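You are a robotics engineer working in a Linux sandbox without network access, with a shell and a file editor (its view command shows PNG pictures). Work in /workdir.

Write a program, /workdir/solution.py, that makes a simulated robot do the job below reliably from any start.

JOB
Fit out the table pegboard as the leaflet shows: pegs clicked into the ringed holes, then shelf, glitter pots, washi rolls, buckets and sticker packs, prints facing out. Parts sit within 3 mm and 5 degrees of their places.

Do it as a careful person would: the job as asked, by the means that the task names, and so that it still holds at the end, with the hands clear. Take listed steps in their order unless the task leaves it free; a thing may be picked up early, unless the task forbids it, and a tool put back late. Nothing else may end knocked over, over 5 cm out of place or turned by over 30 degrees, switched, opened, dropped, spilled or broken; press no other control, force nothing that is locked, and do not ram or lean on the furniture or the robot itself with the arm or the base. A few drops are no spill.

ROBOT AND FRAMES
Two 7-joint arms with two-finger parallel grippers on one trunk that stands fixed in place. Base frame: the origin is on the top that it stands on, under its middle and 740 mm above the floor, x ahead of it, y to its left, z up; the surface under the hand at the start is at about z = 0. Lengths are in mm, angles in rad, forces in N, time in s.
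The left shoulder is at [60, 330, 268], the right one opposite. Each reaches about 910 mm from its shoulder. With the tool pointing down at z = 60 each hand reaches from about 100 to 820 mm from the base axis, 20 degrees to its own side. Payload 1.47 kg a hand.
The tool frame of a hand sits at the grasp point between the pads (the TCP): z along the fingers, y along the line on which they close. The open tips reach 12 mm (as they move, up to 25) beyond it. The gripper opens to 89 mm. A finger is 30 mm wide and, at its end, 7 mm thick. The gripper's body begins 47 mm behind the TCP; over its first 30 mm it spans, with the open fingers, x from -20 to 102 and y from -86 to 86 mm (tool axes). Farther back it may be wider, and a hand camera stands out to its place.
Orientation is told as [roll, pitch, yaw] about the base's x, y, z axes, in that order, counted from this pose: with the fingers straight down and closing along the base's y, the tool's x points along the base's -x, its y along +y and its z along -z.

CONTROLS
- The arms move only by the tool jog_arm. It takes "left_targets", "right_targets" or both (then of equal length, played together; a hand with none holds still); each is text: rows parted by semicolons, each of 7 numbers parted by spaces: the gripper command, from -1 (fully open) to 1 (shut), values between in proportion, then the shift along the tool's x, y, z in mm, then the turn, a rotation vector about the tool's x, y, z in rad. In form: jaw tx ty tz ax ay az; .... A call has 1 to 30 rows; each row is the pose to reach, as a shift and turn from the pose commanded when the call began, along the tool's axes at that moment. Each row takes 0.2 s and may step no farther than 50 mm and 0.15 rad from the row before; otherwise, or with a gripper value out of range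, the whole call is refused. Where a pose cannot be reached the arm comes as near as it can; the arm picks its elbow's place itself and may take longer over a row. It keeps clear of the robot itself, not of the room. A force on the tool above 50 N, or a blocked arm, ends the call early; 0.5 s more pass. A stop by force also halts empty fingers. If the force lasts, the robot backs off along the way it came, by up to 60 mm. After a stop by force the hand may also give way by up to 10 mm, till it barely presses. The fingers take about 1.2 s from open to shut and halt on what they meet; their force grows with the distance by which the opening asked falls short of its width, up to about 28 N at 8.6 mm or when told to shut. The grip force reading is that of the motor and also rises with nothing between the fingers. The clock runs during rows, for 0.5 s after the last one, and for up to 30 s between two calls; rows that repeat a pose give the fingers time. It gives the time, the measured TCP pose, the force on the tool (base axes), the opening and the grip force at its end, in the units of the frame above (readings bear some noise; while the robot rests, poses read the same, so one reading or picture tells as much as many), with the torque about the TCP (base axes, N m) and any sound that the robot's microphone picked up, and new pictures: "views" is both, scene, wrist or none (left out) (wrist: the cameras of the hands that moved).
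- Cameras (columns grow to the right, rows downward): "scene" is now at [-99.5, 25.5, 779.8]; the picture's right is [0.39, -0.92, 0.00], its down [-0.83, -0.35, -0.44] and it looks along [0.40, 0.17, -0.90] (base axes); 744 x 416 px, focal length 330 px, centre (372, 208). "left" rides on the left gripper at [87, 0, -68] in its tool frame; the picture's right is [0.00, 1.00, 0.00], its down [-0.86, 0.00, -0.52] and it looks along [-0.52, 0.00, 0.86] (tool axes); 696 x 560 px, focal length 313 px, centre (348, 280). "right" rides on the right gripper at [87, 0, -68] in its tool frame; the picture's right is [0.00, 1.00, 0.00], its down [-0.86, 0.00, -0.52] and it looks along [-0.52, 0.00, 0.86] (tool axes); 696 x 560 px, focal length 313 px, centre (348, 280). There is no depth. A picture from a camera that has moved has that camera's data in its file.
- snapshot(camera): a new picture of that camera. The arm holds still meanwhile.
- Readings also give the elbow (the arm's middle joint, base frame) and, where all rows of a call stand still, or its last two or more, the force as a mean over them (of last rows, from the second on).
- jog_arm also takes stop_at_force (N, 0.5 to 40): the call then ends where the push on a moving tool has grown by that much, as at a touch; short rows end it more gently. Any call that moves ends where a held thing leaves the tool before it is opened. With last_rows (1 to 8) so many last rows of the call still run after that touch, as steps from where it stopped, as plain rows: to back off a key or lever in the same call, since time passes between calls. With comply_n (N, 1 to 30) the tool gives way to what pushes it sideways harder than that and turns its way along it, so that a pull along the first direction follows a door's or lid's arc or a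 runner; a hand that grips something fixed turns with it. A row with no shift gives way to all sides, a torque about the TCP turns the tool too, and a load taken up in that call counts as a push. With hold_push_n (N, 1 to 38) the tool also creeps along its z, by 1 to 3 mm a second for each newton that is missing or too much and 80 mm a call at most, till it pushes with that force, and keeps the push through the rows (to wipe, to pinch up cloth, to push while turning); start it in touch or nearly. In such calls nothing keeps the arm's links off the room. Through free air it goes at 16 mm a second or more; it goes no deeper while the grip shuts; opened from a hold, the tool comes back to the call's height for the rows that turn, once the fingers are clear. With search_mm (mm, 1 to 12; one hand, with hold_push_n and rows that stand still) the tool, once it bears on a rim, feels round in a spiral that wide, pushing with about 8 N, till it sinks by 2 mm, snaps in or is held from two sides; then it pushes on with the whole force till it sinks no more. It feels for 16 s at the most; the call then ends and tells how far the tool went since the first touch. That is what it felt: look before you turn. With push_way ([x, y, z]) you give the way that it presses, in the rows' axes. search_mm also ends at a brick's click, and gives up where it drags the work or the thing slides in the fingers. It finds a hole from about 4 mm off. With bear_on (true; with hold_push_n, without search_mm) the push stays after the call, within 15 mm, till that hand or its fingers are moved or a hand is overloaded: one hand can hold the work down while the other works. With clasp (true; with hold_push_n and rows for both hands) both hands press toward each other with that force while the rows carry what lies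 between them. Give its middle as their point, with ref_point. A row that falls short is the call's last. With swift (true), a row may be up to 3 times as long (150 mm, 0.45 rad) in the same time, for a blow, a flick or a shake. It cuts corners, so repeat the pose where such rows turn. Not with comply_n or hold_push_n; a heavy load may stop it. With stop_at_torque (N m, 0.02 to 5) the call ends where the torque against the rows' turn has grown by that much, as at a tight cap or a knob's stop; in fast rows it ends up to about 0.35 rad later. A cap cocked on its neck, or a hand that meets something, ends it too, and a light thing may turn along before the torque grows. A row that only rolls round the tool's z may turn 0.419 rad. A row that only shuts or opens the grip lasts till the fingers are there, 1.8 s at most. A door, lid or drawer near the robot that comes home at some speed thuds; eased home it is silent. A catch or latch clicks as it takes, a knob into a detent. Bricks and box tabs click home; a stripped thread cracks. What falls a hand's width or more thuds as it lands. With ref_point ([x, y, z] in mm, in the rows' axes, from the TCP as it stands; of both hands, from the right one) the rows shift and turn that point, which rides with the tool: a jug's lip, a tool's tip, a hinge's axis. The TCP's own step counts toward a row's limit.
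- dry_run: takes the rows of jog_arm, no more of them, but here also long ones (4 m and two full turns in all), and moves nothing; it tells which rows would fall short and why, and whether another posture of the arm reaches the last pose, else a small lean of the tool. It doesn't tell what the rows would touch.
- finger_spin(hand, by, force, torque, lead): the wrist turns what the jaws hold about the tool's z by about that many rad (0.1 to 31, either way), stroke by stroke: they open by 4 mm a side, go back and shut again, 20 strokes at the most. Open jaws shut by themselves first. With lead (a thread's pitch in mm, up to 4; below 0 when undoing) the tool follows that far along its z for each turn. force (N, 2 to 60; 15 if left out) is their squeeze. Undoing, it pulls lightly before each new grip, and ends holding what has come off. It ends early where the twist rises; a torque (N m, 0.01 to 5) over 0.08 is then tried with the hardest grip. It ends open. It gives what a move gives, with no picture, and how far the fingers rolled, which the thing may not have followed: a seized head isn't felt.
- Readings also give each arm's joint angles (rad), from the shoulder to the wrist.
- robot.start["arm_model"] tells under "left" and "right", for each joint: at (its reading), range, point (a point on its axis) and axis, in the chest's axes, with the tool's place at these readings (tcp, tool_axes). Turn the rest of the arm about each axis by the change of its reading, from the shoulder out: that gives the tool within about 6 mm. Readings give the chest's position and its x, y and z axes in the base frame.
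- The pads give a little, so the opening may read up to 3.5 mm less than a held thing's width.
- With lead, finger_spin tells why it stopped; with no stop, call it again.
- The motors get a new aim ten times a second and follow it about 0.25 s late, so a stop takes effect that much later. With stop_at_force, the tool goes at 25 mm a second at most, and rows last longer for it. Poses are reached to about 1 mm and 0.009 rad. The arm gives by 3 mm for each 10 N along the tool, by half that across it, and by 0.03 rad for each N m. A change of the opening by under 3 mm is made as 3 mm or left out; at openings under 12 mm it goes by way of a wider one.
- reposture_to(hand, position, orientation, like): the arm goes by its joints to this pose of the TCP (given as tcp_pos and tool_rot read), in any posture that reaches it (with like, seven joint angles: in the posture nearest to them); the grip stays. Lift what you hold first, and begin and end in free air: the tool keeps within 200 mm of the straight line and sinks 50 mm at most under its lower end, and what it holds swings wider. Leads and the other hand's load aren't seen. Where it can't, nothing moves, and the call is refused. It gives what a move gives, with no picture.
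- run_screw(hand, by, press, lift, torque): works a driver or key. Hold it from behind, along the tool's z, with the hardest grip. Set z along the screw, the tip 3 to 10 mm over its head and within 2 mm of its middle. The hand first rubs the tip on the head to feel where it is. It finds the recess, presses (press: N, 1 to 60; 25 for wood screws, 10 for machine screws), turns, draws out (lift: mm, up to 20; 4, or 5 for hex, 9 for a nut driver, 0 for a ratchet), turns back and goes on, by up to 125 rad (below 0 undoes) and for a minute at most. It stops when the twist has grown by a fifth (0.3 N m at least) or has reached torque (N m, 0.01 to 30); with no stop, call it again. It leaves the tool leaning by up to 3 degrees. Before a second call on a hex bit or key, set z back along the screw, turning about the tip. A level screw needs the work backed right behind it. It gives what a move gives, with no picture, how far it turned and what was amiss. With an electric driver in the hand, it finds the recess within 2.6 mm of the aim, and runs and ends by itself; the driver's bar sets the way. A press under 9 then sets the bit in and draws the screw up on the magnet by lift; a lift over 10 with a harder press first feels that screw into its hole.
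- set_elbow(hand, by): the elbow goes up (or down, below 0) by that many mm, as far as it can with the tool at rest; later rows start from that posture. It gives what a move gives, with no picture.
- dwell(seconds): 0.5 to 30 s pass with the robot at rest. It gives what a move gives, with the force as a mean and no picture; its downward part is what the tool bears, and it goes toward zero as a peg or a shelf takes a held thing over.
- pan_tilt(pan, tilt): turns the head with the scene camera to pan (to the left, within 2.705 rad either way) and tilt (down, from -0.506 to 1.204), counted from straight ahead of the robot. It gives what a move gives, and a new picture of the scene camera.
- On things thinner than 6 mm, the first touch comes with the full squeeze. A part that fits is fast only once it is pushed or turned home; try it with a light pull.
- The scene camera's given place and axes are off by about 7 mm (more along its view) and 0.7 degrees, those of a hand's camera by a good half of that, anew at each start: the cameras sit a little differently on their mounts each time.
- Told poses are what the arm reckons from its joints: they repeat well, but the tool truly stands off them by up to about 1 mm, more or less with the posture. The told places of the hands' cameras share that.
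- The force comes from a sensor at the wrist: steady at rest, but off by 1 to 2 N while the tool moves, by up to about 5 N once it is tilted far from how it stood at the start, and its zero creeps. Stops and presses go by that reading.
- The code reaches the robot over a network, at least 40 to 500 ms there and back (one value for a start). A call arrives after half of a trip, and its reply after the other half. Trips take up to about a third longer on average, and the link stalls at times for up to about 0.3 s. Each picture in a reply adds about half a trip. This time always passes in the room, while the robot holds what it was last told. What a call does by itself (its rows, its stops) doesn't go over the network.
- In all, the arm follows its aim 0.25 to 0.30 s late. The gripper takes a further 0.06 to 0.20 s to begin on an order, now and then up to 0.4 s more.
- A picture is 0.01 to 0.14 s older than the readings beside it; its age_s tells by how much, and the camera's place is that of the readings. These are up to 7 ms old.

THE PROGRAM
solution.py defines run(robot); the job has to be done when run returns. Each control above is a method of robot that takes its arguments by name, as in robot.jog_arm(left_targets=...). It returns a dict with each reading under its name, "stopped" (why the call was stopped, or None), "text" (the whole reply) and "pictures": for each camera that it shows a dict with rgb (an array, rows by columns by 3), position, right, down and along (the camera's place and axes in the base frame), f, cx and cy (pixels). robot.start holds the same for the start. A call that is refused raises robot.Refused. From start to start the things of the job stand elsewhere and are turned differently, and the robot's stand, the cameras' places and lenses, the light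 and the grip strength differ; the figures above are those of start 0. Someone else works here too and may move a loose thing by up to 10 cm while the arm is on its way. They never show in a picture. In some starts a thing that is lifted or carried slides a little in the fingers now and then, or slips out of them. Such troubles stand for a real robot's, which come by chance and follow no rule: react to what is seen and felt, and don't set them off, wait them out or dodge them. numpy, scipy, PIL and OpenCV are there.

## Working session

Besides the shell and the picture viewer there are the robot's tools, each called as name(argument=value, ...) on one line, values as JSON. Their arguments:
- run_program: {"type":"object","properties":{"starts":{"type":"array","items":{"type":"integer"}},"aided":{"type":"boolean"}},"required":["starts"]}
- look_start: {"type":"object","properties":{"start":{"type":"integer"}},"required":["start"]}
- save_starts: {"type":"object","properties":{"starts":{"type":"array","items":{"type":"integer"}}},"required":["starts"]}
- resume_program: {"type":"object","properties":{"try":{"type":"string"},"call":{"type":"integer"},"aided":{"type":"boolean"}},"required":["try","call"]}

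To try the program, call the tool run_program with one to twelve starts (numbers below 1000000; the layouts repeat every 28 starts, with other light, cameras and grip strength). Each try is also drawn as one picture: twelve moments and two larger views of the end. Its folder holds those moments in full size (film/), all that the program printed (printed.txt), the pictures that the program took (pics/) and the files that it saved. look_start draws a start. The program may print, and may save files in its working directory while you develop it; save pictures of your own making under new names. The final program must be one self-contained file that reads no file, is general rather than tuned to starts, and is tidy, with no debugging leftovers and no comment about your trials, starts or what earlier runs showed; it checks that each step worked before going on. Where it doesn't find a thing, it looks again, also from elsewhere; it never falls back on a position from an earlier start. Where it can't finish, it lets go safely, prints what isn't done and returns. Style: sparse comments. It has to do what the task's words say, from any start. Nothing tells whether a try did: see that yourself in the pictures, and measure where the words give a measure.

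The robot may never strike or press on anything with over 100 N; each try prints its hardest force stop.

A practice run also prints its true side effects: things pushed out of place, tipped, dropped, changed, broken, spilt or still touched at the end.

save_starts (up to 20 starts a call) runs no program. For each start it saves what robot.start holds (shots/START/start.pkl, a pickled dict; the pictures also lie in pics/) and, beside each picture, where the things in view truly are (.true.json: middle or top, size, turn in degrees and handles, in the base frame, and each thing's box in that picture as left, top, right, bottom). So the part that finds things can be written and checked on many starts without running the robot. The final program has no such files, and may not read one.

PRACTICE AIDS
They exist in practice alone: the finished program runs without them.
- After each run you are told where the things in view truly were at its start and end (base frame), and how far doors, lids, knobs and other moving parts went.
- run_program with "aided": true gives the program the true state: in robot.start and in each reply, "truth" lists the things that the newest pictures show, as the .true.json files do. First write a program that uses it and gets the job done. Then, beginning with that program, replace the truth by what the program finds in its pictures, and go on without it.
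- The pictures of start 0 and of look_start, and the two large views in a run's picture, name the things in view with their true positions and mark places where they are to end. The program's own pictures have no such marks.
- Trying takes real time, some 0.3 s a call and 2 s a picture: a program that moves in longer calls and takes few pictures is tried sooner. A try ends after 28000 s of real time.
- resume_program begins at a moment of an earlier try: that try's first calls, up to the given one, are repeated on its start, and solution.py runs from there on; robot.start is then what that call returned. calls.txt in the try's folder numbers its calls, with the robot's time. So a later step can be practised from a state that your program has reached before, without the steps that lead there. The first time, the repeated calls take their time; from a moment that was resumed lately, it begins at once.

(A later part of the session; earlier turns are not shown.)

```bash
cd /workdir; cat parts/70_stock.py parts/75_hunt.py
```

```text
# ---------------------------------------------------------------- what lies where

class Thing:
    """Something on the table. A part has a place: its pose on the board, or on the shelf for a pot."""

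    def __init__(self, name, kind, colour=None, place=None, needs=()):
        self.name, self.kind, self.colour, self.place, self.needs = name, kind, colour, place, needs
        self.pose = self.last_seen = self.socket = None
        self.fallen = self.hung = self.done = False
        self.misses = self.mends = self.searches = self.slides = self.troubles = 0
        self.doubted = []
        self.trouble = "what it rests on is not in place"


def leaflet():
    """The parts, step by step."""
    def on(column, row, out, up, pose):
        return shift(hole(column, row) + (-out, 0, up)) @ pose

    across = turn(-Z * np.pi / 2)
    pegs = {ring: Thing(f"peg {n + 1}", PEG, "wood", on(*ring, PEG_OUT - 42.5, 0, OUT_OF_BOARD)) for n, ring in enumerate(RINGED)}
    shelf = Thing("shelf", SHELF, "wood", on(1, 2, 32, 9.5, across), [pegs[0, 2], pegs[2, 2]])
    pots = [Thing(f"{colour} pot", POT, colour, shift((x, 0, 24.5)), [shelf]) for colour, x in (("gold", -60), ("pink", 0), ("blue", 60))]
    rolls = [Thing(f"{colour} roll", ROLL, colour, on(n, 0, 32.5, -8.8, OUT_OF_BOARD), [pegs[n, 0]])
             for n, colour in enumerate(("black", "pink", "teal"))]
    buckets = [Thing(f"{colour} bucket", BUCKET, colour, on(n, 1, 44.3, -39, across), [pegs[n, 1]]) for colour, n in (("teal", 4), ("red", 6))]
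    packs = [Thing(f"{name} pack", PACK, colour, on(n, 3, 29.7, -35.5, across), [pegs[n, 3]])
             for name, colour, n in (("star", "black", 4), ("dot", "white", 6))]
    return [*pegs.values(), shelf, *pots, *rolls, *buckets, *packs]


PEG_OUT, BLOCK_SURE, IN_SIGHT = 66.6, 0.5, 0.45
RESTING = np.array([4, 4, 0.3, 0.006, 0.006, 0.1])
LEANING = np.array([4, 4, 2.5, 0.04, 0.04, 0.1])
FALLEN = np.array([4, 4, 3, 0.08, 0.08, 0.1])


class Stock:
    """Finds the things on the table and keeps the model of the room up to date."""

    def __init__(self, rig, eyes):
        self.rig, self.eyes = rig, eyes
        self.trays = self.peg_tray, self.rack_tray = Thing("peg tray", PEG_TRAY, "wood"), Thing("rack tray", RACK_TRAY, "wood")
        self.parts, self.first_views = leaflet(), []
        self.shelf = self.of(SHELF)[0]
        for peg, socket in zip(self.of(PEG), SOCKETS):
            peg.socket = socket

    def of(self, kind):
        return [part for part in self.parts if part.kind is kind]

    def in_block(self):
        return [part for part in self.parts if part.socket is not None]

    def hemmed_in(self, part):
        """Whether a part has fallen among the pegs that stand in the block."""
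        return part.fallen and part.pose is not None and any(peg.pose is not None and gap(peg.pose, part.pose)[0] < 70 for peg in self.in_block())

    def goal(self, part):
        return (self.shelf.pose if part.kind is POT else self.eyes.board) @ part.place

    def note(self, thing, pose):
        """Records where a thing is; None for one that is in the hand or lost."""
        thing.pose = pose
        thing.last_seen = thing.last_seen if pose is None else pose[:3, 3]
        self.rig.solids[thing.name] = [] if pose is None else thing.kind.at(pose)
        self.rig.solids["floors"] = [TABLE] + [box(t.pose, (*TRAY_INSIDE * 2, TRAY_FLOOR * 2)) for t in self.trays if t.pose is not None]
        if thing is self.peg_tray:
            for peg in self.in_block():
                self.note(peg, None if pose is None else pose @ peg.socket)

    def doubt(self, part):
        """What was taken for a fallen part may be something else, and a socket may be empty."""
        if part.fallen or part.socket is not None and part.troubles > 2:
            part.doubted.append(part.pose[:3, 3])
            part.socket = None
            self.note(part, None)

    def floor(self, points):
        height = np.zeros(len(points))
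        for tray in self.trays:
            if tray.pose is not None:
                height[(abs(apply(inv(tray.pose), points)[:, :2]) < TRAY_INSIDE).all(1)] = TRAY_FLOOR
        if self.peg_tray.pose is not None:
            height[(abs(apply(inv(self.peg_tray.pose @ BLOCK), points)[:, :2]) < 60).all(1)] = BLOCK_TOP
        return height

    def hiders(self, *things):
        """What may stand between a camera and the things; only one that has fallen gets behind a tray's parts or the board."""
        low = () if any(thing.fallen for thing in things) else ("board", "feet", *(tray.name for tray in self.trays))
        return self.rig.room(("floors", "surroundings", "unknown", *low, *(thing.name for thing in things)))

    def spots(self, spacing, around=None, radius=None):
        """A grid over the top in front of the board, off the robot and the fixed things."""
        points = np.array(list(itertools.product(np.arange(-630, 0, spacing), np.arange(-640, 570, spacing), [-LOWEST_ROW])))
        points = apply(self.eyes.board, points)
        keep = points[:, 0] > -60
        if around is not None:
            keep &= norm(points[:, :2] - around[:2], axis=1) < radius
        fixed = TRUNK[:1] + list(COLUMN.values()) + self.rig.solids["surroundings"]
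        return points[keep & (clearance(columns(points + 20 * Z, 0)[:, None], fixed) > 0)]

    def seeds(self, thing, around=None, radius=None):
        """The poses in which a thing may stand."""
        kind, special = thing.kind, []
        if kind is PACK and self.rack_tray.pose is not None:
            leans = [turn(Z * yaw) @ turn(-X * 7 * DEG) @ shift(47.5 * Z) for yaw in (0, np.pi)]
            special = [self.rack_tray.pose @ RACK @ shift((x, y, 0)) @ T for x in range(-80, 81, 4) for y in (-3, 0, 3) for T in leans]
        if kind is PEG and self.peg_tray.pose is not None:
            special = [self.peg_tray.pose @ socket for socket in SOCKETS if not any(socket is peg.socket for peg in self.in_block())]
        rests, points = np.reshape(kind.rests, (-1, 4, 4)), self.spots(kind.spacing, around, radius)
        if thing not in self.trays and len(points):
            points[:, 2] = self.floor(points)
            points = points[clearance(columns(points + 14 * Z, 0)[:, None], self.hiders(thing)) > 0]
        poses = np.tile(rests, (len(points), 1, 1))
        poses[:, :3, 3] += np.repeat(points, len(rests), 0)
        return np.vstack([poses, np.reshape(special, (-1, 4, 4))])

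    @staticmethod
    def spread(thing):
        return FALLEN if thing.fallen else LEANING if thing.kind in (SHELF, PACK) else RESTING

    def matches(self, thing, seeds, views, count):
        """(likeness, how much of it is in sight, pose) for the best fits of a thing near the seeds."""
        kind, hiders, spread = thing.kind, self.hiders(thing), self.spread(thing)
        for likely, pose in locate(kind, thing.colour, seeds, views, spread, hiders, count) if len(seeds) and views else []:
            if kind is BUCKET:
                likely, pose = relocate(kind, thing.colour, swivelled(kind, pose, views, hiders, 90), views, spread / 2, solids=hiders)
            if self.has_room(thing, pose):
                yield likely, sum(view.outline_match(kind, pose[None], hiders)[1, 0] for view in views), pose

    def find(self, thing, views, around=None, radius=None, surer=0.0):
        """Looks for a standing thing in the views; notes it and says so where it is found."""
        for likely, seen, pose in self.matches(thing, self.seeds(thing, around, radius), views, 3):
            if likely > thing.kind.sure + surer and seen > IN_SIGHT:
                self.note(thing, pose)
                return True
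        return False

    def has_room(self, thing, pose):
        solids = self.rig.room(("floors", "surroundings", "unknown", thing.name, *(tray.name for tray in self.trays)))
        return thing in self.trays or thing.kind is PACK and thing.fallen or (clearance(placed(pose, thing.kind.load * (1, 1, 1, 0.4))[:, None], solids) < 0).mean() < 0.25

    def missing(self):
        things = [*self.trays, self.shelf, *self.of(ROLL), *self.of(BUCKET), *self.of(POT), *self.of(PACK)]
        return [thing for thing in things if thing.pose is None]

    def sweep(self, things, views, looks):
        """Looks over more and more of the table till the things are found."""
        unseen = self.spots(50)
        for look in range(looks + 1):
            things = [thing for thing in things if not self.find(thing, views)]
            if not things or look == looks:
                break
            shown = sum(view.sees(unseen) / np.maximum(norm(unseen - view.pose[:3, 3], axis=1) / 400, 1) ** 4 for view in views)
            need = np.exp(-2 * shown - (norm(apply(inv(self.eyes.board), unseen)[:, :2] + (300, 0), axis=1) / 520) ** 4)
            target = unseen[(np.exp(-(norm(unseen[:, None] - unseen, axis=2) / 110) ** 2) @ need).argmax()]
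            view = self.eyes.look_from(target, (70, 55, 88))
            views += filter(None, [view])
            unseen = unseen if view else unseen[norm(unseen - target, axis=1) > 120]

    def survey(self):
        rig, eyes = self.rig, self.eyes
        eyes.find_board()
        rig.solids["unknown"] = [box(shift((400, 0, 0)), (900, 3000, 230))]
        views = []
        for hand in ("right", "left"):
            rig.make_way(hand)
            self.first_views += eyes.study_board(hand)
            for out in (190, 400):
                target = apply(eyes.board, (-out, 260 * SIDE[hand], 15 - LOWEST_ROW))
                views += filter(None, [eyes.look_from(target, (88, 75, 62), hands=[hand])])
        for view in views + self.first_views:
            view.pose = view.told @ eyes.mount[view.camera]
        self.sweep(self.missing(), views, 5)
        self.first_views += [view.sketch() for view in views]
        del rig.solids["unknown"]

    def seek(self, thing):
        """Looks for a lost thing, or for the tray of a peg that is not in its socket."""
        thing = thing if thing.socket is None else self.peg_tray
        self.note(thing, None)
        if thing.searches < 3 and thing in self.trays:
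            views = [self.eyes.look_from(thing.last_seen, elevations) for elevations in ((88, 75, 62), (55, 45, 65)) if thing.last_seen is not None]
            self.sweep([thing], list(filter(None, views)), 5)
        elif thing.searches < 3:
            thing.fallen = True
            self.note(thing, Hunt(self, thing).run())
        if thing.pose is None:
            thing.searches += 1
            raise Impasse("it is not to be found")
        if thing.kind is PEG and self.peg_tray.pose is not None:
            thing.socket = next((s for s in SOCKETS if norm((self.peg_tray.pose @ s - thing.pose)[:3, 3]) < 6), None)
            thing.fallen = thing.socket is None

    def review(self, views, closely=False):
        """Looks afresh for the loose things that the views should show well, but do not; closely, it fits the others anew."""
        for thing in (*self.trays, *self.parts):
            if thing.pose is None or thing.hung or thing.socket is not None:
                continue
            kind, hiders, points, before = thing.kind, self.hiders(thing), apply(thing.pose, thing.kind.edges[::2, :3]), thing.pose
            shares = [(view.sees(points) & ~view.covered(points, hiders)).mean() * (norm((view.pose - before)[:3, 3]) < 380) for view in views]
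            good = [view for view, share in zip(views, shares) if share > (0.4 if closely else 0.8)]
            was = likeness(kind, thing.colour, before[None], good, True, hiders)[0] if good else 1
            if good and (closely or was < 0.4):
                likely, pose = relocate(kind, thing.colour, before, good, self.spread(thing), solids=hiders, count=400)
                if likely > max(was + 0.04, kind.sure + 0.05):
                    self.note(thing, pose)
                elif likely < 0.4 and max(shares) > 0.8 and not self.find(thing, views, before[:3, 3], 170, 0.1) and thing not in self.trays:
                    self.note(thing, None)
                    fallen, thing.fallen = thing.fallen, True
                    lead = max(Hunt(self, thing, views).leads(), default=NO_LEAD)
                    thing.fallen, pose = (True, lead.pose) if lead.merit > kind.sure + 0.12 else (fallen, before)
                    self.note(thing, pose)

    def confirm_block(self, views):
        sockets = [inv(BLOCK) @ peg.socket for peg in self.in_block()]
        whole = Shape([rectangle(120, 120, BLOCK_TOP, 14)] + [moved(T, PEG.edges[:14]) for T in sockets],
                      {"wood": np.vstack([moved(T, PEG.patches["own"][6:]) for T in sockets])},
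                      tubes=[np.c_[apply(T, PEG.tubes[3:, :3]), PEG.tubes[3:, 3:]] for T in sockets])
        likely, pose = relocate(whole, None, self.peg_tray.pose @ BLOCK, views, (2.5, 2.5, 0.4, 0.004, 0.004, 0.02),
                                solids=self.hiders(*self.in_block()))
        if likely > BLOCK_SURE:
            self.note(self.peg_tray, pose @ inv(BLOCK))
        return likely > BLOCK_SURE

    def levelled(self, part, likely, pose, views):
        """The pose of a fallen part, set flat on the floor where the views allow it."""
        kind, hiders, pose = part.kind, self.hiders(part), part.kind.squared(pose)
        rest = max((T for stand in kind.stands for T in stand @ kind.twins), key=lambda T: T[2, :3] @ pose[2, :3])
        flat = turn(np.cross(pose[:3, :3] @ rest[2, :3], Z)) @ pose
        flat[:3, 3] = *pose[:2, 3], self.floor(pose[None, :3, 3])[0] + rest[2, 3]
        if rest[2, :3] @ pose[2, :3] < np.cos(6 * DEG) or abs(flat - pose)[2, 3] > 3:
            return pose
        flat = fit(kind, flat, views, RESTING * (0.5, 0.5, 0.3, 0.2, 0.2, 0.4), reaches=(2, 1.2, 0.8, 0.8), solids=hiders)
        return flat if likeness(kind, part.colour, flat[None], views, True, hiders)[0] > likely - 0.04 else pose

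    def confirm(self, part, views):
        """Fits a loose part afresh in close views; False where it is not there."""
        if part.socket is not None:
            return self.confirm_block(views)
        likely, pose = relocate(part.kind, part.colour, part.pose, views, self.spread(part) * 0.6, solids=self.hiders(part))
        if likely > part.kind.sure - 0.1:
            self.note(part, self.levelled(part, likely, pose, views) if part.fallen else pose)
        return likely > part.kind.sure - 0.1


# ---------------------------------------------------------------- hunting for a lost part

class Lead(namedtuple("Lead", "merit pose")):
    def __gt__(self, other):
        return self.merit > other.merit


NO_LEAD = Lead(0.0, None)
MAP_X, MAP_Y = np.arange(-622.0, 160, 4), np.arange(-640.0, 556, 4)
WILD = (3, 2.5, 2, 1.5, 1.1, 0.7)
AROUND = np.arange(-170.0, 171, 2)


class Hunt:
    """Maps where the table shows edges of the part's colour that no known thing accounts for, and tries the part there in all poses."""

    def __init__(self, stock, part, views=()):
        self.stock, self.part, self.views, self.dismissed = stock, part, [], []
        self.random = stock.rig.random
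        self.points = apply(stock.eyes.board, np.array(list(itertools.product(MAP_X, MAP_Y, [-LOWEST_ROW]))))
        self.points[:, 2] = stock.floor(self.points) + 8
        self.last_seen = apply(stock.eyes.board, -300 * X) if part.last_seen is None else part.last_seen
        self.odds = 1 / (1 + (norm((self.points - self.last_seen)[:, :2], axis=1) / 300) ** 2)
        self.marks, self.weights, self.shown, self.fresh = np.zeros((4, len(self.points)))
        for view in views:
            self.add(view)

    def blurred(self, values, width):
        return cv2.GaussianBlur(values.reshape(len(MAP_X), -1), (0, 0), width / 4).ravel()

    def add(self, view):
        rig, eye = self.stock.rig, view.pose[:3, 3]
        distance = norm(self.points - eye, axis=1)
        seen = np.flatnonzero(view.sees(self.points) & (distance < 600))
        free = cast(eye, unit(self.points[seen] - eye), rig.room(["floors"]) + TRUNK + list(COLUMN.values()), 4) - distance[seen]
        self.shown[seen] += (300 / distance[seen]) ** 4 * (free > -25)
        seen = seen[free > 12]
        energy = sum((slope ** 2).sum(2) for slope in view.slopes) / view.level ** 2
        edges = (energy / (energy + 0.06 ** 2)) ** 2 * cv2.dilate(view.tint(self.part.colour), np.ones((5, 5)))
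        marks = sample(cv2.GaussianBlur(edges, (0, 0), 1.6), view.pixels(apply(inv(view.pose), self.points[seen])))
        self.marks[seen] += marks * (300 / distance[seen]) ** 2
        self.weights[seen] += (300 / distance[seen]) ** 2
        self.fresh[seen] = 1
        self.views = self.views[-3:] + [view]

    def settler(self, spot):
        """What lets poses near a spot down onto whatever is there."""
        stock, kind, top = self.stock, self.part.kind, spot[2] + 70
        above = [part.name for part in stock.parts if part.hung and part.kind not in (SHELF, POT)]
        origins = np.dstack([*np.meshgrid(spot[0] + AROUND, spot[1] + AROUND, indexing="ij"), np.full((len(AROUND),) * 2, top)])
        balls = kind.load[::len(kind.load) // 60 + 1]
        radii = np.minimum(balls[:, 3] / 1.2, kind.solids[0][1].min())
        heights = top - cast(origins, -Z, stock.rig.room(("board", "surroundings", *above)))
        heights = cv2.dilate(heights, cv2.getStructuringElement(cv2.MORPH_ELLIPSE, (int(radii.min() / 3) * 2 + 1,) * 2))

        def settle(poses):
            centres = apply(poses, balls[:, :3])
            i, j = (np.searchsorted(AROUND[:-1] + 1, centres[..., axis] - spot[axis]) for axis in (0, 1))
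            poses[:, 2, 3] += (heights[i, j] + radii - centres[..., 2]).max(1)
            return poses

        return settle

    def seeds(self, spot, views, count=16000):
        """The likeliest ways in which the part may lie near a spot: let down much as it would rest, or leaning anyhow."""
        kind, colour, random = self.part.kind, self.part.colour, self.random
        settle, views, size = self.settler(spot), [view.softened() for view in views], norm(kind.load[:, :3], axis=1).max()

        def ground(poses):
            low = apply(poses, kind.edges[::5, :3])[..., 2].min(1) - spot[2]
            poses[:, 2, 3] += np.clip(low, -10, 18) - low
            return poses

        for slants, lower, rounds in (((0, 0, 0.15, 0.4), settle, (1.6, 1.1, 0.7)), ((3,), ground, WILD)):
            poses = np.array(kind.falls)[random.integers(len(kind.falls), size=count)]
            tilts = random.normal(0, 1, (count, 3)) * (1, 1, 0) * random.choice(slants, (count, 1))
            poses[:, :3, :3] = Rotation.from_rotvec(tilts).as_matrix() @ about(2, random.uniform(0, 2 * np.pi, count)) @ poses[:, :3, :3]
            poses[:, :3, 3] = spot + random.normal(0, 10 + 0.35 * size, (count, 3))
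            poses = poses[np.argsort(-likeness(kind, colour, lower(poses), views, False))[:count // 4]]
            for scale in rounds:
                poses = lower(jitter(poses[np.argsort(-likeness(kind, colour, poses, views))[:int(100 + 80 * scale)]], FALLEN * scale, 7, random))
            yield poses

    def suspicion(self, pose, views):
        """Rims and ledges look much like a peg, but were there from the start; they pass for a pack's edges only from one side."""
        stock, kind, hiders = self.stock, self.part.kind, self.stock.hiders(self.part)
        if kind is PEG:
            views = [view for view in stock.first_views if view.sees(pose[None, :3, 3])[0] and norm((view.pose - pose)[:3, 3]) < 560]
            return max(np.sqrt(outline_score(PEG, pose[None], views, hiders)[0]) - 0.27, 0) if views else 0.05
        if kind is PACK:
            *_, second, best = sorted([0, *(outline_score(PACK, pose[None], [view], hiders)[0] for view in views)])
            points = apply(pose, PACK.edges[:, :3])
            return 0.16 * max(0.75 - second / (best + 0.01), 0) + 0.015 * np.clip(np.median(stock.floor(points) - points[:, 2]) - 2, 0, 10)
        return 0

    def search(self, spot, views):
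        """The best lead near a spot. Known things of the part's colour count for little, save the block, on which a peg may lie."""
        stock, part, hiders = self.stock, self.part, self.stock.hiders(self.part)
        alike = [solid for thing in (*stock.trays, *stock.parts) if thing.colour == part.colour
                 for solid in stock.rig.solids.get(thing.name, ())[:4 if part.kind is PEG and thing is stock.peg_tray else None]]
        views = sorted((view for view in views if view.sees(spot[None])[0]), key=lambda v: norm(v.pose[:3, 3] - spot) + 300 * v.covered(spot, hiders))
        if not views:
            return NO_LEAD
        views, standing = views[:3], stock.seeds(part, spot, 50)
        standing = standing[norm(standing[:, :2, 3] - spot[:2], axis=1) < 110]
        wary = [view.wary(part.colour, alike) for view in views]
        matches = [match for seeds in self.seeds(spot, wary) for match in stock.matches(part, seeds, wary, 2)]
        if matches:
            matches += stock.matches(part, jitter(max(matches, key=lambda match: match[0])[2][None], FALLEN * (3, 3, 3, 1, 1, 1), 1500, self.random), wary, 1)
        matches = [(likely - self.suspicion(pose, views), seen, pose) for likely, seen, pose in matches]
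        matches += stock.matches(part, standing, [view.wary(part.colour) for view in views], 1)
        return max((Lead(likely * min(seen / 0.8, 1) ** 0.3 - 0.03 * sum(norm(pose[:3, 3] - p) < 15 for p in part.doubted), pose)
                    for likely, seen, pose in matches), default=NO_LEAD)

    def leads(self, count=3):
        """Tries the most marked spots of those that were shown since the last time."""
        strength = self.blurred(self.marks / (self.weights + 0.25), 14) * np.sqrt(self.odds) * (self.blurred(self.fresh, 10) > 0.2)
        self.fresh[:], spots = 0, []
        while len(spots) < count:
            for spot in self.dismissed + spots:
                strength[norm(self.points - spot, axis=1) < 55] = 0
            if strength.max() < 0.02:
                break
            spots.append(self.points[strength.argmax()])
        return [self.search(spot, self.views) for spot in spots]

    def look(self, target, elevations, distance, unlike=()):
        view = self.stock.eyes.look_from(target, elevations, distance, unlike=unlike)
        if view:
            self.add(view)
        return [view] if view else []

    def verify(self, spot):
        """Looks closely from two sides."""
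        stock, part = self.stock, self.part
        views = self.look(spot, (70, 85, 55, 40, 25), 230)
        views += self.look(spot, (50, 65, 35, 22), 230, views)
        stock.review(views, True)
        self.dismissed.append(spot)
        lead = self.search(spot, views)
        if lead.merit < part.kind.sure - 0.04:
            return NO_LEAD
        likely = likeness(part.kind, part.colour, lead.pose[None], views, True, stock.hiders(part))[0]
        return Lead(lead.merit, stock.levelled(part, likely, lead.pose, views))

    def run(self):
        """The part's pose, or None. A pack, which is easily mistaken, is taken early only where it shows clearly."""
        stock, part, leads, closer_looks, best = self.stock, self.part, [], 0, NO_LEAD
        if part.kind is POT and stock.shelf.hung and norm(self.last_seen - stock.shelf.pose[:3, 3]) < 130:
            middle = apply(stock.shelf.pose, 25 * Z)
            self.look(middle, (50, 35), 260, self.look(middle, (50, 35), 260))
            leads += [self.search(apply(stock.shelf.pose, (x, 0, 25)), self.views) for x in (-60, 0, 60)]
        below = self.points[(norm(self.points - self.last_seen, axis=1) + 1e3 * (self.points[:, 0] > stock.eyes.board[0, 3] - 80)).argmin()]
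        views = self.look(below, (80, 88, 68, 55), 330)
        views += self.look(below, (50, 40, 62), 330, views)
        stock.review(views)
        leads.append(self.search(below, views))
        if part.kind is PEG and stock.peg_tray.pose is not None:
            leads.append(self.search(apply(stock.peg_tray.pose @ BLOCK, 30 * Z), views))
        for look in range(9):
            leads += self.leads()
            bar = 0.74 - 0.05 * look if part.kind is PACK else 0
            while closer_looks < 3 + look // 2 and best.merit <= bar:
                lead = max((lead for lead in leads if lead.merit and all(norm(lead.pose[:3, 3] - spot) > 25 for spot in self.dismissed)), default=NO_LEAD)
                if lead.merit < part.kind.sure - 0.025 * look:
                    break
                closer_looks += 1
                best = max(best, self.verify(lead.pose[:3, 3]))
            if best.merit > bar:
                break
            target = self.points[self.blurred(self.odds * np.exp(-3 * self.shown), 70).argmax()]
            self.look(target, (65, 80, 50, 35, 20), 330)
            self.shown += norm(self.points - target, axis=1) < 110
        return best.pose
```

```bash
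cd /workdir; cat parts/80_plan.py
```

```text
# ---------------------------------------------------------------- choosing hands and grasps

Plan = namedtuple("Plan", "cost hand grasp move")
Meeting = namedtuple("Meeting", "cost give take grasp")
APPROACH, WITHDRAW, MARGIN, BRUSH, LEEWAY = 75.0, 70.0, 0.8, -2.0, 3.0
PASSED_ON = (PEG, SHELF, PACK)
MEETING_POSES = np.array([shift((x, y, 240)) @ spin @ T for x in (300, 370) for y in both(0, 90) for spin in spins(12)
                          for T in (np.eye(4), OVER, ON_SIDE, inv(ON_SIDE), turn(X * np.pi / 2), turn(-X * np.pi / 2))])
TIPTOES = np.array([tiptoe(spin @ turn(Y * tilt * DEG) @ DOWN @ roll) for spin in spins(16) for tilt in (15, 32, 46, 58) for roll in spins(4)])


def back(T, distance):
    return T @ shift(-distance * Z)


class Planner:
    """Finds how a part gets from where it is to its place: in one hand, by passing it on, or by setting it down."""

    def __init__(self, rig, stock):
        self.rig, self.stock = rig, stock
        self.failed = []

    def parked(self, hand):
        return self.rig.barred(hand, self.rig.joints(hand) if self.rig.parked(hand) else PARK[hand], hand_balls(FULL_OPEN))

    def costs(self, hand, paths):
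        """Paths like those that failed come last, and are given up in the end."""
        failures = np.zeros(len(paths))
        for failed_hand, T in self.failed:
            alike = (norm(paths[:, :, :3, 3] - T[:3, 3], axis=2) < 15) & ((paths[:, :, :3, :3] * T[:3, :3]).sum((2, 3)) > 2.85)
            failures += alike.any(1) * (failed_hand == hand)
        return np.where(failures < 4, 2.0 * failures, np.inf)

    def pick_paths(self, part, grasp, pose=None):
        """Paths that go to a part and lift it, or draw it out from under the board and what hangs on it."""
        kind, pose = part.kind, part.kind.squared(part.pose if pose is None else pose)
        away = kind.lift * (pose[:3, 2] if pose[2, 2] > 0.95 else Z)
        overhead = self.rig.solids["board"] + [solid for other in self.stock.parts if other.hung for solid in self.rig.solids[other.name]]
        roofed = cast(apply(pose, kind.edges[:, :3]), Z, overhead, 4).min() < kind.lift
        return np.array([[back(T, APPROACH), T, back(T, APPROACH) if roofed else shift(away) @ T] for T in pose @ kind.twins @ grasp.pose])

    def place_paths(self, part, grasp):
        board = self.stock.eyes.board[:3, :3]
        tools = self.stock.goal(part) @ part.kind.lean @ part.kind.twins @ grasp.pose
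        return np.array([[shift(board @ offset) @ T for offset in part.kind.entry] + [T, back(T, WITHDRAW)] for T in tools])

    def mend_paths(self, part, grasp):
        """Paths that take hold of a part on the board and raise it, or that press on a peg's end."""
        places = self.place_paths(part, grasp)
        if part.kind is PEG:
            return places[:, :2]
        tools = part.pose @ part.kind.lean @ part.kind.twins @ grasp.pose
        raised = shift(part.kind.entry[-1][2] * Z)
        return np.array([[back(T, APPROACH), T, raised @ T, *place[-3:]] for T, place in zip(tools, places)])

    def move(self, hand, part, grasp, paths, near=None, margin=MARGIN):
        return self.rig.choose(hand, paths, hand_balls(grasp.gape), margin, [part.name], near, self.costs(hand, paths), self.parked(OTHER[hand]))

    def ranked(self, part, paths_of, ways, margin=MARGIN):
        """Of some (cost, hand, grasp), those whose paths may do, the likeliest first."""
        rated = []
        for cost, hand, grasp in ways:
            paths = paths_of(part, grasp)
            guess = self.rig.rate(hand, paths, hand_balls(grasp.gape), margin, [part.name], costs=self.costs(hand, paths))[1].min()
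            rated.append((cost + guess, hand, grasp))
        return sorted((way for way in rated if np.isfinite(way[0])), key=lambda way: way[0])

    def plans(self, part, paths_of, ways, count, margin=MARGIN):
        """So many of them that do, each with its move."""
        plans = (Plan(cost, hand, grasp, self.move(hand, part, grasp, paths_of(part, grasp), None, margin))
                 for cost, hand, grasp in self.ranked(part, paths_of, ways, margin))
        return itertools.islice((plan for plan in plans if plan.move), count)

    @staticmethod
    def ways(grasps):
        return [(grasp.cost, hand, grasp) for hand in HANDS for grasp in grasps]

    def placers(self, part):
        return self.ranked(part, self.place_paths, self.ways(part.kind.grasps))

    def placing(self, hand, part, grasp, near=None):
        return self.move(hand, part, grasp, self.place_paths(part, grasp), near) if grasp.cost < MAKESHIFT else None

    def mending(self, part):
        plans = self.plans(part, self.mend_paths, self.ways(PRESSES if part.kind is PEG else part.kind.grasps), 4)
        return min(plans, key=lambda plan: plan.move.cost + plan.grasp.cost, default=None)

    def direct(self, part, pose, placers):
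        best = None
        for guess, hand, grasp, pick in self.plans(part, partial(self.pick_paths, pose=pose), placers, 12):
            if best and guess > best.cost - 0.3:
                break
            place = self.placing(hand, part, grasp, pick.last)
            if place and (best is None or pick.cost + place.cost + grasp.cost < best.cost):
                best = Plan(pick.cost + place.cost + grasp.cost, hand, grasp, pick)
        return best

    def meeting(self, hand, part, grasp, placers):
        """Where and how the other hand can take the part over."""
        rig, taker, pairs = self.rig, OTHER[hand], []

        def swept(T, grasp):
            return [placed(back(T, d), hand_balls(grasp.gape if d else grasp.width)) for d in (0, 0.1, 28, 60)]

        held = swept(grasp.pose, grasp)
        for cost, _, wanted in (way for way in placers if way[1] == taker):
            for T in part.kind.twins @ wanted.pose:
                taking = swept(T, wanted)
                room = min(ball_gap(np.vstack(held), taking[0]), ball_gap(held[0], np.vstack(taking)))
                if room > 4:
                    pairs.append((cost + max(14 - room, 0) / 5, wanted._replace(pose=T)))
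        holding = np.vstack([hand_balls(grasp.gape), placed(inv(grasp.pose), part.kind.load)])
        for cost, wanted in sorted(pairs, key=lambda pair: pair[0])[:6]:
            tools = {hand: MEETING_POSES @ grasp.pose, taker: MEETING_POSES @ wanted.pose}
            awkward = sum(norm(T[:, :3, 3] - 247 * T[:, :3, 2] - SHOULDER[h], axis=1) / 200 + 2 * np.maximum(T[:, 2, 2] + 0.2, 0) for h, T in tools.items())
            easy = np.argsort(awkward + 0.8 * (MEETING_POSES[:, 2, 2] < 0.9))[:60]
            gives = np.array([[T, back(T, WITHDRAW)] for T in tools[hand][easy]])
            takes = np.array([[back(T, APPROACH), T] for T in tools[taker][easy]])
            guess = (rig.rate(hand, gives, holding, 25, [part.name], costs=self.costs(hand, gives))[1]
                     + rig.rate(taker, takes, hand_balls(wanted.gape), 25, [part.name], costs=self.costs(taker, takes))[1])
            for n in np.argsort(guess)[:min(4, np.isfinite(guess).sum())]:
                give = rig.choose(hand, gives[n:n + 1], holding, 25, [part.name], other=self.parked(taker))
                take = give and rig.choose(taker, takes[n:n + 1], hand_balls(wanted.gape), 25, [part.name],
                                           other=rig.barred(hand, give.first, NO_LOAD))
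                if take and self.placing(taker, part, wanted, take.last):
                    return Meeting(cost + give.cost + take.cost, give, take, wanted)
        return None

    def onward(self, part, pose, placers):
        """A pick from which the part goes to its place without being set down."""
        plan = self.direct(part, pose, placers)
        if plan or part.kind not in PASSED_ON:
            return plan
        takers = {hand for _, hand, _ in placers}
        givers = [way for way in self.ways(part.kind.grasps + part.kind.pinches * (part.kind is PACK)) if OTHER[way[1]] in takers]
        plans = self.plans(part, partial(self.pick_paths, pose=pose), givers, 8)
        return next((plan for plan in plans if self.meeting(plan.hand, part, plan.grasp, placers)), None)

    def staging(self, hand, part, grasp, placers=None):
        """A move that sets the part down on a free spot; with placers, on one from which it can go on."""
        stock, kind = self.stock, part.kind
        rests = [shift(LEEWAY * Z) @ rest for rest in kind.stands]
        rests = [rest for rest in rests if clearance(placed(rest @ kind.twins @ grasp.pose, hand_balls(grasp.gape)), [TABLE]).max() > 0.4]
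        if not rests:
            return None
        spots = stock.spots(30)
        spots = spots[(spots[:, 0] > 150) & (spots[:, 0] < stock.eyes.board[0, 3] - 130)]
        spots[:, 2] = stock.floor(spots)
        poses = np.array([shift(spot) @ rest for spot in spots for rest in rests])
        room = clearance(placed(poses, kind.load), self.rig.room(("floors", part.name)))
        far = np.max([norm(poses[:, :2, 3] - SHOULDER[h][:2], axis=1) for h in HANDS], 0)
        far += 2 * np.maximum(260 - np.min([norm(poses[:, :2, 3] - SHOULDER[h][:2], axis=1) for h in HANDS], 0), 0)
        order = np.argsort(far / 100 + np.maximum(55 - room, 0) / 12 + 1.5 * (poses[:, 2, 2] < 0.9) + 1e3 * (room < 14))[:(room >= 14).sum()]
        dead_ends = 0
        for _ in range(40):
            if not len(order) or dead_ends > 6:
                break
            pose = poses[order[0]]
            put = self.move(hand, part, grasp, self.pick_paths(part, grasp, pose)[:, ::-1])
            if put and (placers is None or self.onward(part, shift(-LEEWAY * Z) @ pose, placers)):
                return put
            alike = (norm(poses[order, :3, 3] - pose[:3, 3], axis=1) < 70) & ((poses[order, :3, :3] * pose[:3, :3]).sum((1, 2)) > 2.6)
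            order, dead_ends = order[~alike], dead_ends + bool(put)
        return None

    def relay(self, hand, part, grasp, placers):
        """A meeting or a move to a free spot, for a part that this hand can't place."""
        ways = [partial(self.staging, hand, part, grasp, placers), partial(self.meeting, hand, part, grasp, placers)]
        return next(filter(None, (way() for way in (ways[::-1] if part.kind in PASSED_ON else ways))), None)

    def fetching(self, part):
        """How to pick the part up; at a pinch the fingers may brush its neighbours."""
        placers = self.placers(part)
        plan = self.onward(part, part.pose, placers)
        if plan or not placers:
            return plan
        makeshifts = []
        for margin in (MARGIN, BRUSH):
            for plan in self.plans(part, self.pick_paths, self.ways(part.kind.grasps + part.kind.pinches), 4, margin):
                if self.relay(plan.hand, part, plan.grasp, placers):
                    return plan
                makeshifts.append(plan)
        return next((plan for plan in makeshifts if self.staging(plan.hand, part, plan.grasp)), None)

    def sliding(self, part):
        """For a part that no pinch gets at: a move that lays the shut fingers on its top, a little behind, and draws it into the open."""
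        balls, solids = placed(part.pose, part.kind.load * (1, 1, 1, 1 / 1.2)), self.rig.room(("floors", part.name))
        slides = np.array([0 * Z, *(way * distance for way in ring_of(16) for distance in (25, 50, 85))])
        swept = np.array([[placed(shift(slide * s + 2 * Z), balls) for s in np.linspace(0, 1, 7)] for slide in slides])
        room = clearance(swept, solids)
        above = clearance(columns(part.pose[:3, 3] + slides + 75 * Z, 0)[:, None], solids + list(COLUMN.values()))
        gain = np.where(room.min(1) > min(room[0, 0], 0) - 1, np.minimum(above, 70) + np.minimum(room[:, -1], 15) - norm(slides, axis=1) / 10, -np.inf)
        tops = balls[balls[:, 2] + balls[:, 3] > (balls[:, 2] + balls[:, 3]).max() - 4]
        tops = tops[[(tops[:, :3] @ way).argmax() for way in ring_of(6)]]
        for slide in slides[np.argsort(-gain)[:min((gain > gain[0] + 5).sum(), 8)]]:
            spots = np.unique(tops[:, :3] + tops[:, 3:] * (0.8 * Z - 0.6 * unit(slide)), axis=0)
            paths = np.array([[back(T, APPROACH), T, shift(slide) @ T, back(shift(slide) @ T, 40)] for spot in spots for T in shift(spot) @ TIPTOES])
            moves = [self.rig.choose(hand, paths, hand_balls(0), MARGIN, [part.name], None, self.costs(hand, paths), self.parked(OTHER[hand])) for hand in HANDS]
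            if any(moves):
                return min(filter(None, moves), key=lambda move: move.cost)
        return None
```

```bash
cd /workdir; cat parts/90_job.py
```

```text
# ---------------------------------------------------------------- the job

Hold = namedtuple("Hold", "hand part grasp")
STEADY = np.array([1.5, 0.8, 1.5, 0.01, 0.02, 0.01])
SLIDING = np.array([4, 0.5, 4, 0.012, 0.12, 0.012])
HANGING = np.array([4, 1.5, 1.5, 0.05, 0.05, 0.07])
TIPPED = np.array([7, 7, 3, 0.3, 0.3, 1.5])
TOUCH, SQUEEZE, CLICK, PRESS = 6.0, 12.0, 18.0, 26.0
PECKS = np.vstack([0 * Z, 1.6 * ring_of(6), 3.0 * ring_of(12)])
THREADS = [0 * Y, 2.5 * Y, -2.5 * Y, 2.5 * Z, -2.5 * Z]


class Job:
    def __init__(self, robot):
        self.rig = Rig(robot)
        self.eyes = Eyes(self.rig)
        self.stock = Stock(self.rig, self.eyes)
        self.planner = Planner(self.rig, self.stock)
        self.hold = None

    # ---- holding

    def keep(self, hand, part, grasp):
        self.hold = Hold(hand, part, grasp)
        self.rig.load[hand] = placed(inv(grasp.pose), part.kind.load)
        part.socket, part.hung, part.fallen = None, False, False
        self.stock.note(part, None)

    def held_pose(self):
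        return self.rig.tool(self.hold.hand) @ inv(self.hold.grasp.pose)

    def grips(self, hand, grasp):
        return max(grasp.width - 4.5, 0.8) < self.rig.opening(hand) < grasp.width + 3.5

    def assure(self):
        if not self.grips(self.hold.hand, self.hold.grasp):
            raise Trouble("it slipped out of the fingers")

    def let_go(self):
        self.assure()
        hand, part, grasp = self.hold
        self.stock.note(part, self.held_pose())
        self.rig.jog(hand, opening=grasp.gape, rest=3)
        self.hold, self.rig.load[hand] = None, NO_LOAD

    def lose(self, part, position):
        part.last_seen, part.socket, part.doubted = position, None, []
        part.fallen, part.hung, part.done = True, False, False
        self.stock.note(part, None)

    def recover(self):
        """After a trouble: a part that has left the fingers is on its place, if it was near, or else on the table."""
        self.rig.call("dwell", seconds=1.0)
        if self.hold and not self.grips(self.hold.hand, self.hold.grasp):
            (hand, part, _), pose = self.hold, self.held_pose()
            self.hold, self.rig.load[hand] = None, NO_LOAD
            self.lose(part, pose[:3, 3])
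            if gap(pose, self.stock.goal(part))[0] < 45:
                part.hung, part.fallen = True, False
                self.stock.note(part, self.stock.goal(part))

    # ---- going up to things

    def fail(self, hand, T, why):
        self.planner.failed.append((hand, T))
        raise Trouble(why)

    def approach(self, move, opening=None, alone=True):
        if alone:
            self.rig.make_way(move.hand)
        if opening is not None:
            self.rig.jog(move.hand, opening=opening)
        try:
            self.rig.travel(move.hand, move.first, move.path[0])
        except Trouble as trouble:
            self.fail(move.hand, move.path[0], str(trouble))

    def clear_for(self, hand, part, grasp, path, margin=-0.5):
        """Makes sure that the hand can go along a path, if need be by parking the other."""
        rig, balls = self.rig, hand_balls(grasp.gape)
        if rig.hand_room(line(path), balls, [part.name]).min() < margin:
            raise Trouble("the way to it is not clear")
        if not rig.can_follow(hand, path, balls):
            rig.park(OTHER[hand])
        if not rig.can_follow(hand, path, balls, -6):
            self.fail(hand, path[0], "the arm can't follow")

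    def feel(self, hand, path, force=TOUCH):
        """Goes along a path and tells whether something stopped it; the last bit is a move of its own, which makes it exact."""
        *way, before, end = [self.rig.tool(hand), *path]
        nearly = blend(end, before, min(4 / (gap(before, end)[0] + 0.1), 0.5))
        legs = [*way, before, nearly][1:], [end]
        return any(self.rig.jog(hand, leg, step=12, rest=1, stop_at_force=force) for leg in legs) or gap(self.rig.tool(hand), end)[0] > 3

    def seize(self, hand, grasp, before, at):
        rig = self.rig
        if not self.feel(hand, [blend(at, before, 0.66), at]) or gap(rig.tool(hand), at)[0] < 3:
            rig.jog(hand, opening=grasp.width - SQUEEZE, rest=3)
            if self.grips(hand, grasp):
                return
        rig.jog(hand, opening=grasp.gape, rest=2)
        rig.jog(hand, [before], step=15)
        self.fail(hand, at, "the fingers missed it")

    # ---- looking at the work

    def watch(self, hand, part, pose, twice=True):
        """Views of a part at the fingers by this hand and the other; and what takes true poses to those this arm tells."""
        solids = self.rig.room(("floors", "surroundings", part.name))
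        points = apply(pose, part.kind.edges[::len(part.kind.edges) // 12, :3])
        views = [self.eyes.view(hand), twice and self.eyes.look_across(hand, points, solids)]
        views = list(filter(None, views))
        errors = [self.eyes.anchor(view, self.stock.hiders(part) + part.kind.at(pose)) for view in views]
        return views, errors[0]

    def measure(self, views, error):
        """Finds how the part lies in the fingers."""
        self.assure()
        hand, part, grasp = self.hold
        tool, swing = inv(error) @ self.rig.tool(hand), 1 if part.misses or part.kind in (PEG, SHELF, PACK) else 0.25
        spreads = STEADY, SLIDING * (1, 1, 1, 1, swing, 1), SLIDING * (3, 1, 3, 1, 2 * swing, 1)
        pose = retrace(part.kind, part.colour, tool @ inv(grasp.pose), views, spreads, tool, self.stock.hiders())
        self.keep(hand, part, grasp._replace(pose=inv(pose) @ tool))

    def slid(self, view, error):
        hand, part, grasp = self.hold
        tool = inv(error) @ self.rig.tool(hand)
        pose = fit(part.kind, tool @ inv(grasp.pose), [view], SLIDING / 8, tool, (1.5, 1, 0.8))
        likely, other = relocate(part.kind, part.colour, pose, [view], SLIDING, tool)
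        distance, angle = gap(part.kind.aligned(other, pose), pose)
        return distance > 2.5 or angle > 3 * DEG or likely > likeness(part.kind, part.colour, pose[None], [view])[0] + 0.08

    def examine(self):
        """Looks at the held part, a peg only where in doubt; returns what takes true poses to those that the arm tells."""
        hand, part, _ = self.hold
        if part.kind is PEG and not part.misses:
            (view,), error = self.watch(hand, part, self.held_pose(), False)
            if not self.slid(view, error):
                return error
        views, error = self.watch(hand, part, self.held_pose())
        self.measure(views, error)
        if part.kind is POT:
            shelf, hiders = self.stock.shelf, self.stock.hiders(self.stock.shelf) + POT.at(self.held_pose())
            seen = fit(SHELF, shelf.pose, views, (1, 1, 0.3, 0.004, 0.004, 0.004), shelf.pose, (2, 1.2, 0.8), hiders)
            self.stock.note(shelf, seen)
        return error

    def check(self, part, views):
        """Finds a part on the board and judges whether it is in its place; False where it is not to be seen."""
        stock, goal = self.stock, self.stock.goal(part)
        likely, pose = relocate(part.kind, part.colour, part.pose, views, HANGING, self.eyes.board, stock.hiders(part))
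        part.done = False
        if likely < part.kind.sure - 0.15:
            return False
        if part.kind is POT and relocate(POT, part.colour, goal @ ON_SIDE, views, TIPPED, solids=stock.hiders(part), count=2500)[0] > likely + 0.04:
            return False
        stock.note(part, part.kind.aligned(pose, goal))
        miss, angle = (part.pose - goal)[:3, 3] @ self.eyes.board[:3, :3], gap(part.pose, goal)[1]
        limits, turned = ((4, 4, 3), 6) if part.kind is POT else ((2.1, 3, 3), 3.4) if part.mends < 2 else ((2.8, 3, 3), 4.6)
        part.done, part.trouble = (abs(miss) < limits).all() and angle < turned * DEG, "it is off its place"
        return True

    # ---- the steps

    def pick(self, part, plan):
        rig, stock, hand, grasp = self.rig, self.stock, plan.hand, plan.grasp
        self.approach(plan.move, grasp.gape)
        views = list(filter(None, [self.eyes.view(hand), part.socket is None and self.eyes.look_beside(hand)]))
        if not stock.confirm(part, views):
            stock.doubt(part)
            stock.seek(part)
            raise Trouble("it was not where it had been")
        stock.review(views, part.fallen)
        before, at, lifted = path = self.planner.pick_paths(part, grasp)[plan.move.index]
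        self.clear_for(hand, part, grasp, path, BRUSH - 1 if part.fallen else -0.5)
        stock.doubt(part)
        self.seize(hand, grasp, before, at)
        self.keep(hand, part, grasp)
        if rig.jog(hand, [blend(at, lifted, 0.3)], step=4) or rig.jog(hand, [lifted], step=15):
            raise Trouble(rig.now["stopped"])

    def slide(self, part, move):
        rig, hand, (before, start, end, _) = self.rig, move.hand, move.path
        self.approach(move, 0)
        self.planner.failed.append((hand, start))
        self.lose(part, (part.pose + end - start)[:3, 3])
        part.slides += 1
        self.feel(hand, [blend(start, before, 0.4), shift(3 * Z) @ start], 4)
        tool = rig.tool(hand)
        if gap(tool, start)[0] < 9:
            rig.jog(hand, [tool] * 5 + [shift((end - start)[:3, 3]) @ tool], step=4, hold_push_n=4, push_way=(-tool[2, :3]).tolist())
            rig.jog(hand, [shift(5 * Z) @ rig.tool(hand)], step=4)
        self.feel(hand, [back(rig.tool(hand), 40)])

    def place(self, move):
        hand, part, _ = self.hold
        self.approach(move)
        path = self.examine() @ self.planner.place_paths(part, self.hold.grasp)[move.index]
        distance, angle = gap(path[0], self.rig.tool(hand))
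        if distance < 12 and angle < 8 * DEG:
            self.put_on(path)

    def put_on(self, path):
        rig, (hand, part, grasp) = self.rig, self.hold
        self.clear_for(hand, part, grasp, path)
        clicks = rig.clicks
        {PEG: self.seat, POT: self.peck}.get(part.kind, self.thread)(hand, *path[:-1])
        self.let_go()
        self.stock.note(part, self.stock.goal(part))
        part.hung = True
        rig.jog(hand, [back(rig.tool(hand), WITHDRAW)], step=12)
        if part.kind is PEG:
            part.done, part.trouble = rig.clicks > clicks, "it has not clicked in"
        else:
            self.check(part, self.watch(hand, part, part.pose)[0])

    def back_out(self, hand, path, why):
        self.assure()
        self.hold.part.misses += 1
        self.rig.jog(hand, path, step=8)
        raise Trouble(why)

    def seat(self, hand, before, goal):
        rig, inward, clicks = self.rig, self.eyes.board[:3, 0], self.rig.clicks
        self.feel(hand, [before, shift(-inward * 21) @ goal])
        self.assure()
        rig.jog(hand, rest=3, hold_push_n=CLICK, search_mm=4, push_way=(inward @ goal[:3, :3]).tolist())
        if rig.clicks == clicks:
            part = self.hold.part
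            part.misses += 1
            error = self.examine()
            short = (inv(error) @ self.held_pose() - self.stock.goal(part))[:3, 3] @ self.eyes.board[:3, :3]
            if short[0] < -11 or norm(short[1:]) > 4:
                self.back_out(hand, [shift(-inward * 30) @ rig.tool(hand)], "the hole was not found")

    def peck(self, hand, *path):
        """Tries spots round the goal till the pot sinks into its recess."""
        rig, (*entry, goal), heights = self.rig, path, []

        def lower(offset):
            aim, raised = shift(offset) @ goal, shift(10 * Z) @ rig.tool(hand)
            rig.jog(hand, [raised, shift((raised - aim)[2, 3] * Z) @ aim], step=4, rest=1)
            rig.jog(hand, [shift(-10 * Z) @ aim], step=2, rest=1, stop_at_force=2.5)
            self.assure()
            return (rig.tool(hand) - goal)[2, 3]

        for offset in PECKS if not self.feel(hand, entry) else ():
            heights.append(lower(offset))
            if heights[0] < 2.5 or heights[-1] < max(heights) - 7:
                return
            if heights[-1] > min(heights) + 7 and lower(PECKS[np.argmin(heights)]) < max(heights) - 7:
                return
        self.back_out(hand, [shift(20 * Z) @ rig.tool(hand)], "the recess was not found")

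    def thread(self, hand, *path):
        """Takes the part in over its peg and lowers it."""
        *entry, goal = path
        for offset in THREADS:
            way = [shift(self.eyes.board[:3, :3] @ offset) @ T for T in entry]
            if not self.feel(hand, way):
                self.feel(hand, [goal], 4)
                return
            self.assure()
            self.rig.jog(hand, way[:1], step=8)
        self.back_out(hand, entry[:1], "it does not go over the peg")

    def press(self, part, plan):
        """Pushes a peg home with the shut fingers."""
        rig, hand, inward, clicks = self.rig, plan.hand, self.eyes.board[:3, 0], self.rig.clicks
        self.approach(plan.move, 0)
        before, home = self.watch(hand, part, part.pose, False)[1] @ plan.move.path
        part.mends += 1
        touched = self.feel(hand, [before, shift(inward * 4) @ home])
        if touched:
            rig.jog(hand, rest=15, hold_push_n=PRESS + 3 * min(part.mends, 3), push_way=(inward @ home[:3, :3]).tolist())
            part.done = rig.clicks > clicks or part.mends > 1 and (rig.tool(hand) - home)[:3, 3] @ inward > -2
        rig.jog(hand, [before], step=12)
        if not touched:
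            self.lose(part, part.pose[:3, 3])

    def mend(self, part, plan):
        """Looks closely at a part on the board, and sets it right where it is off."""
        hand, grasp = plan.hand, plan.grasp
        self.approach(plan.move, grasp.gape)
        views, error = self.watch(hand, part, part.pose)
        if not self.check(part, views):
            return self.lose(part, part.pose[:3, 3])
        if not part.done:
            part.mends += 1
            doubt = shift(np.clip((part.pose - self.stock.goal(part))[0, 3] / 3, -0.9, 0.9) * X * (part.kind is not POT))
            before, at, raised, *_ = path = error @ self.planner.mend_paths(part, grasp)[plan.move.index]
            self.clear_for(hand, part, grasp, path)
            self.seize(hand, grasp, before, at)
            self.keep(hand, part, grasp)
            self.feel(hand, [raised])
            self.put_on(doubt @ self.examine() @ self.planner.place_paths(part, self.hold.grasp)[plan.move.index][-3:])

    def hand_over(self, meeting):
        rig, (giver, part, _) = self.rig, self.hold
        taker = OTHER[giver]
        self.approach(meeting.give)
        self.approach(meeting.take, meeting.grasp.gape, alone=False)
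        self.measure([self.eyes.view(hand) for hand in HANDS], np.eye(4))
        at = self.held_pose() @ meeting.grasp.pose
        self.seize(taker, meeting.grasp, back(at, APPROACH), at)
        rig.jog(giver, opening=self.hold.grasp.gape, rest=3)
        rig.load[giver] = NO_LOAD
        self.keep(taker, part, meeting.grasp)
        rig.jog(giver, [back(rig.tool(giver), WITHDRAW)], step=15)

    def set_down(self, move):
        hand, part, grasp = self.hold
        self.approach(move)
        at = self.examine() @ move.path[1] @ inv(grasp.pose) @ self.hold.grasp.pose
        self.feel(hand, [shift(30 * Z) @ at, shift(-(LEEWAY + 4) * Z) @ at], 4)
        self.let_go()
        part.fallen = True
        self.rig.jog(hand, [back(self.rig.tool(hand), APPROACH)], step=15)

    def carry_on(self):
        planner, (hand, part, grasp) = self.planner, self.hold
        move = planner.placing(hand, part, grasp)
        if move:
            return self.place(move)
        move = planner.relay(hand, part, grasp, planner.placers(part)) or planner.staging(hand, part, grasp)
        if not move:
            raise Trouble("no way to take it on")
        return (self.hand_over if isinstance(move, Meeting) else self.set_down)(move)

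    def advance(self, part):
        """Takes the part one step nearer to its place."""
        if self.hold:
            return self.carry_on()
        if part.pose is None:
            return self.stock.seek(part)
        plan = self.planner.mending(part) if part.hung else self.planner.fetching(part)
        if not plan and not part.hung:
            self.stock.seek(part)
            plan = self.planner.fetching(part)
            move = not plan and part.slides < 5 and self.planner.sliding(part)
            if move:
                return self.slide(part, move)
        if not plan:
            raise Impasse("the hands can't get at it")
        return (self.pick if not part.hung else self.press if part.kind is PEG else self.mend)(part, plan)

    def put_away(self):
        """Frees the hand: the part goes on a free spot, or else straight down."""
        for careful in (True, True, False):
            if self.hold is None:
                return
            try:
                move = careful and self.planner.staging(*self.hold)
                if move:
                    self.set_down(move)
                elif not careful:
                    hand, height = self.hold.hand, self.held_pose()[2, 3]
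                    self.feel(hand, [shift(-height * Z) @ self.rig.tool(hand)])
                    self.hold.part.fallen = True
                    self.let_go()
                    self.rig.jog(hand, [shift(height * Z) @ self.rig.tool(hand)])
            except Trouble:
                self.recover()

    def work_on(self, part, patient):
        enough = min(part.troubles + 5, 15)
        for _ in range(16):
            if part.done or part.troubles >= enough or patient and self.stock.hemmed_in(part):
                break
            try:
                self.advance(part)
            except Trouble as trouble:
                part.troubles, part.trouble = part.troubles + 1, str(trouble)
                self.recover()
                if isinstance(trouble, Impasse):
                    break
        self.put_away()

    def fit_out(self):
        for kind, patient in itertools.product((PEG, SHELF, POT, ROLL, BUCKET, PACK), (True, False, False)):
            for part in self.stock.of(kind):
                if all(need.hung for need in part.needs):
                    self.work_on(part, patient)

    def inspect(self):
        """Looks over both halves of the board; what seems amiss is no longer taken as done."""
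        stock, eyes = self.stock, self.eyes
        for column in (1, 5):
            target = apply(eyes.board, hole(column, 1.4) - 30 * X)
            views = list(filter(None, (eyes.look_from(target, (24, 12, 38), 330, (a, a - 15, a + 15)) for a in (150, 210))))
            for view in views:
                eyes.anchor(view, stock.hiders())
            for part in stock.parts:
                if views and part.done and part.kind is not PEG and abs(part.pose[1, 3] - target[1]) < 2 * PITCH:
                    part.mends = max(part.mends, 2)
                    self.check(part, views)


def run(robot):
    job = Job(robot)
    try:
        job.stock.survey()
        job.fit_out()
        job.inspect()
        job.fit_out()
        for hand in HANDS:
            job.rig.make_way(hand)
    except Trouble as trouble:
        print(f"Stopped: {trouble}.")
    for part in job.stock.parts:
        if not part.done:
            print(f"Not done: {part.name} ({part.trouble}).")
```

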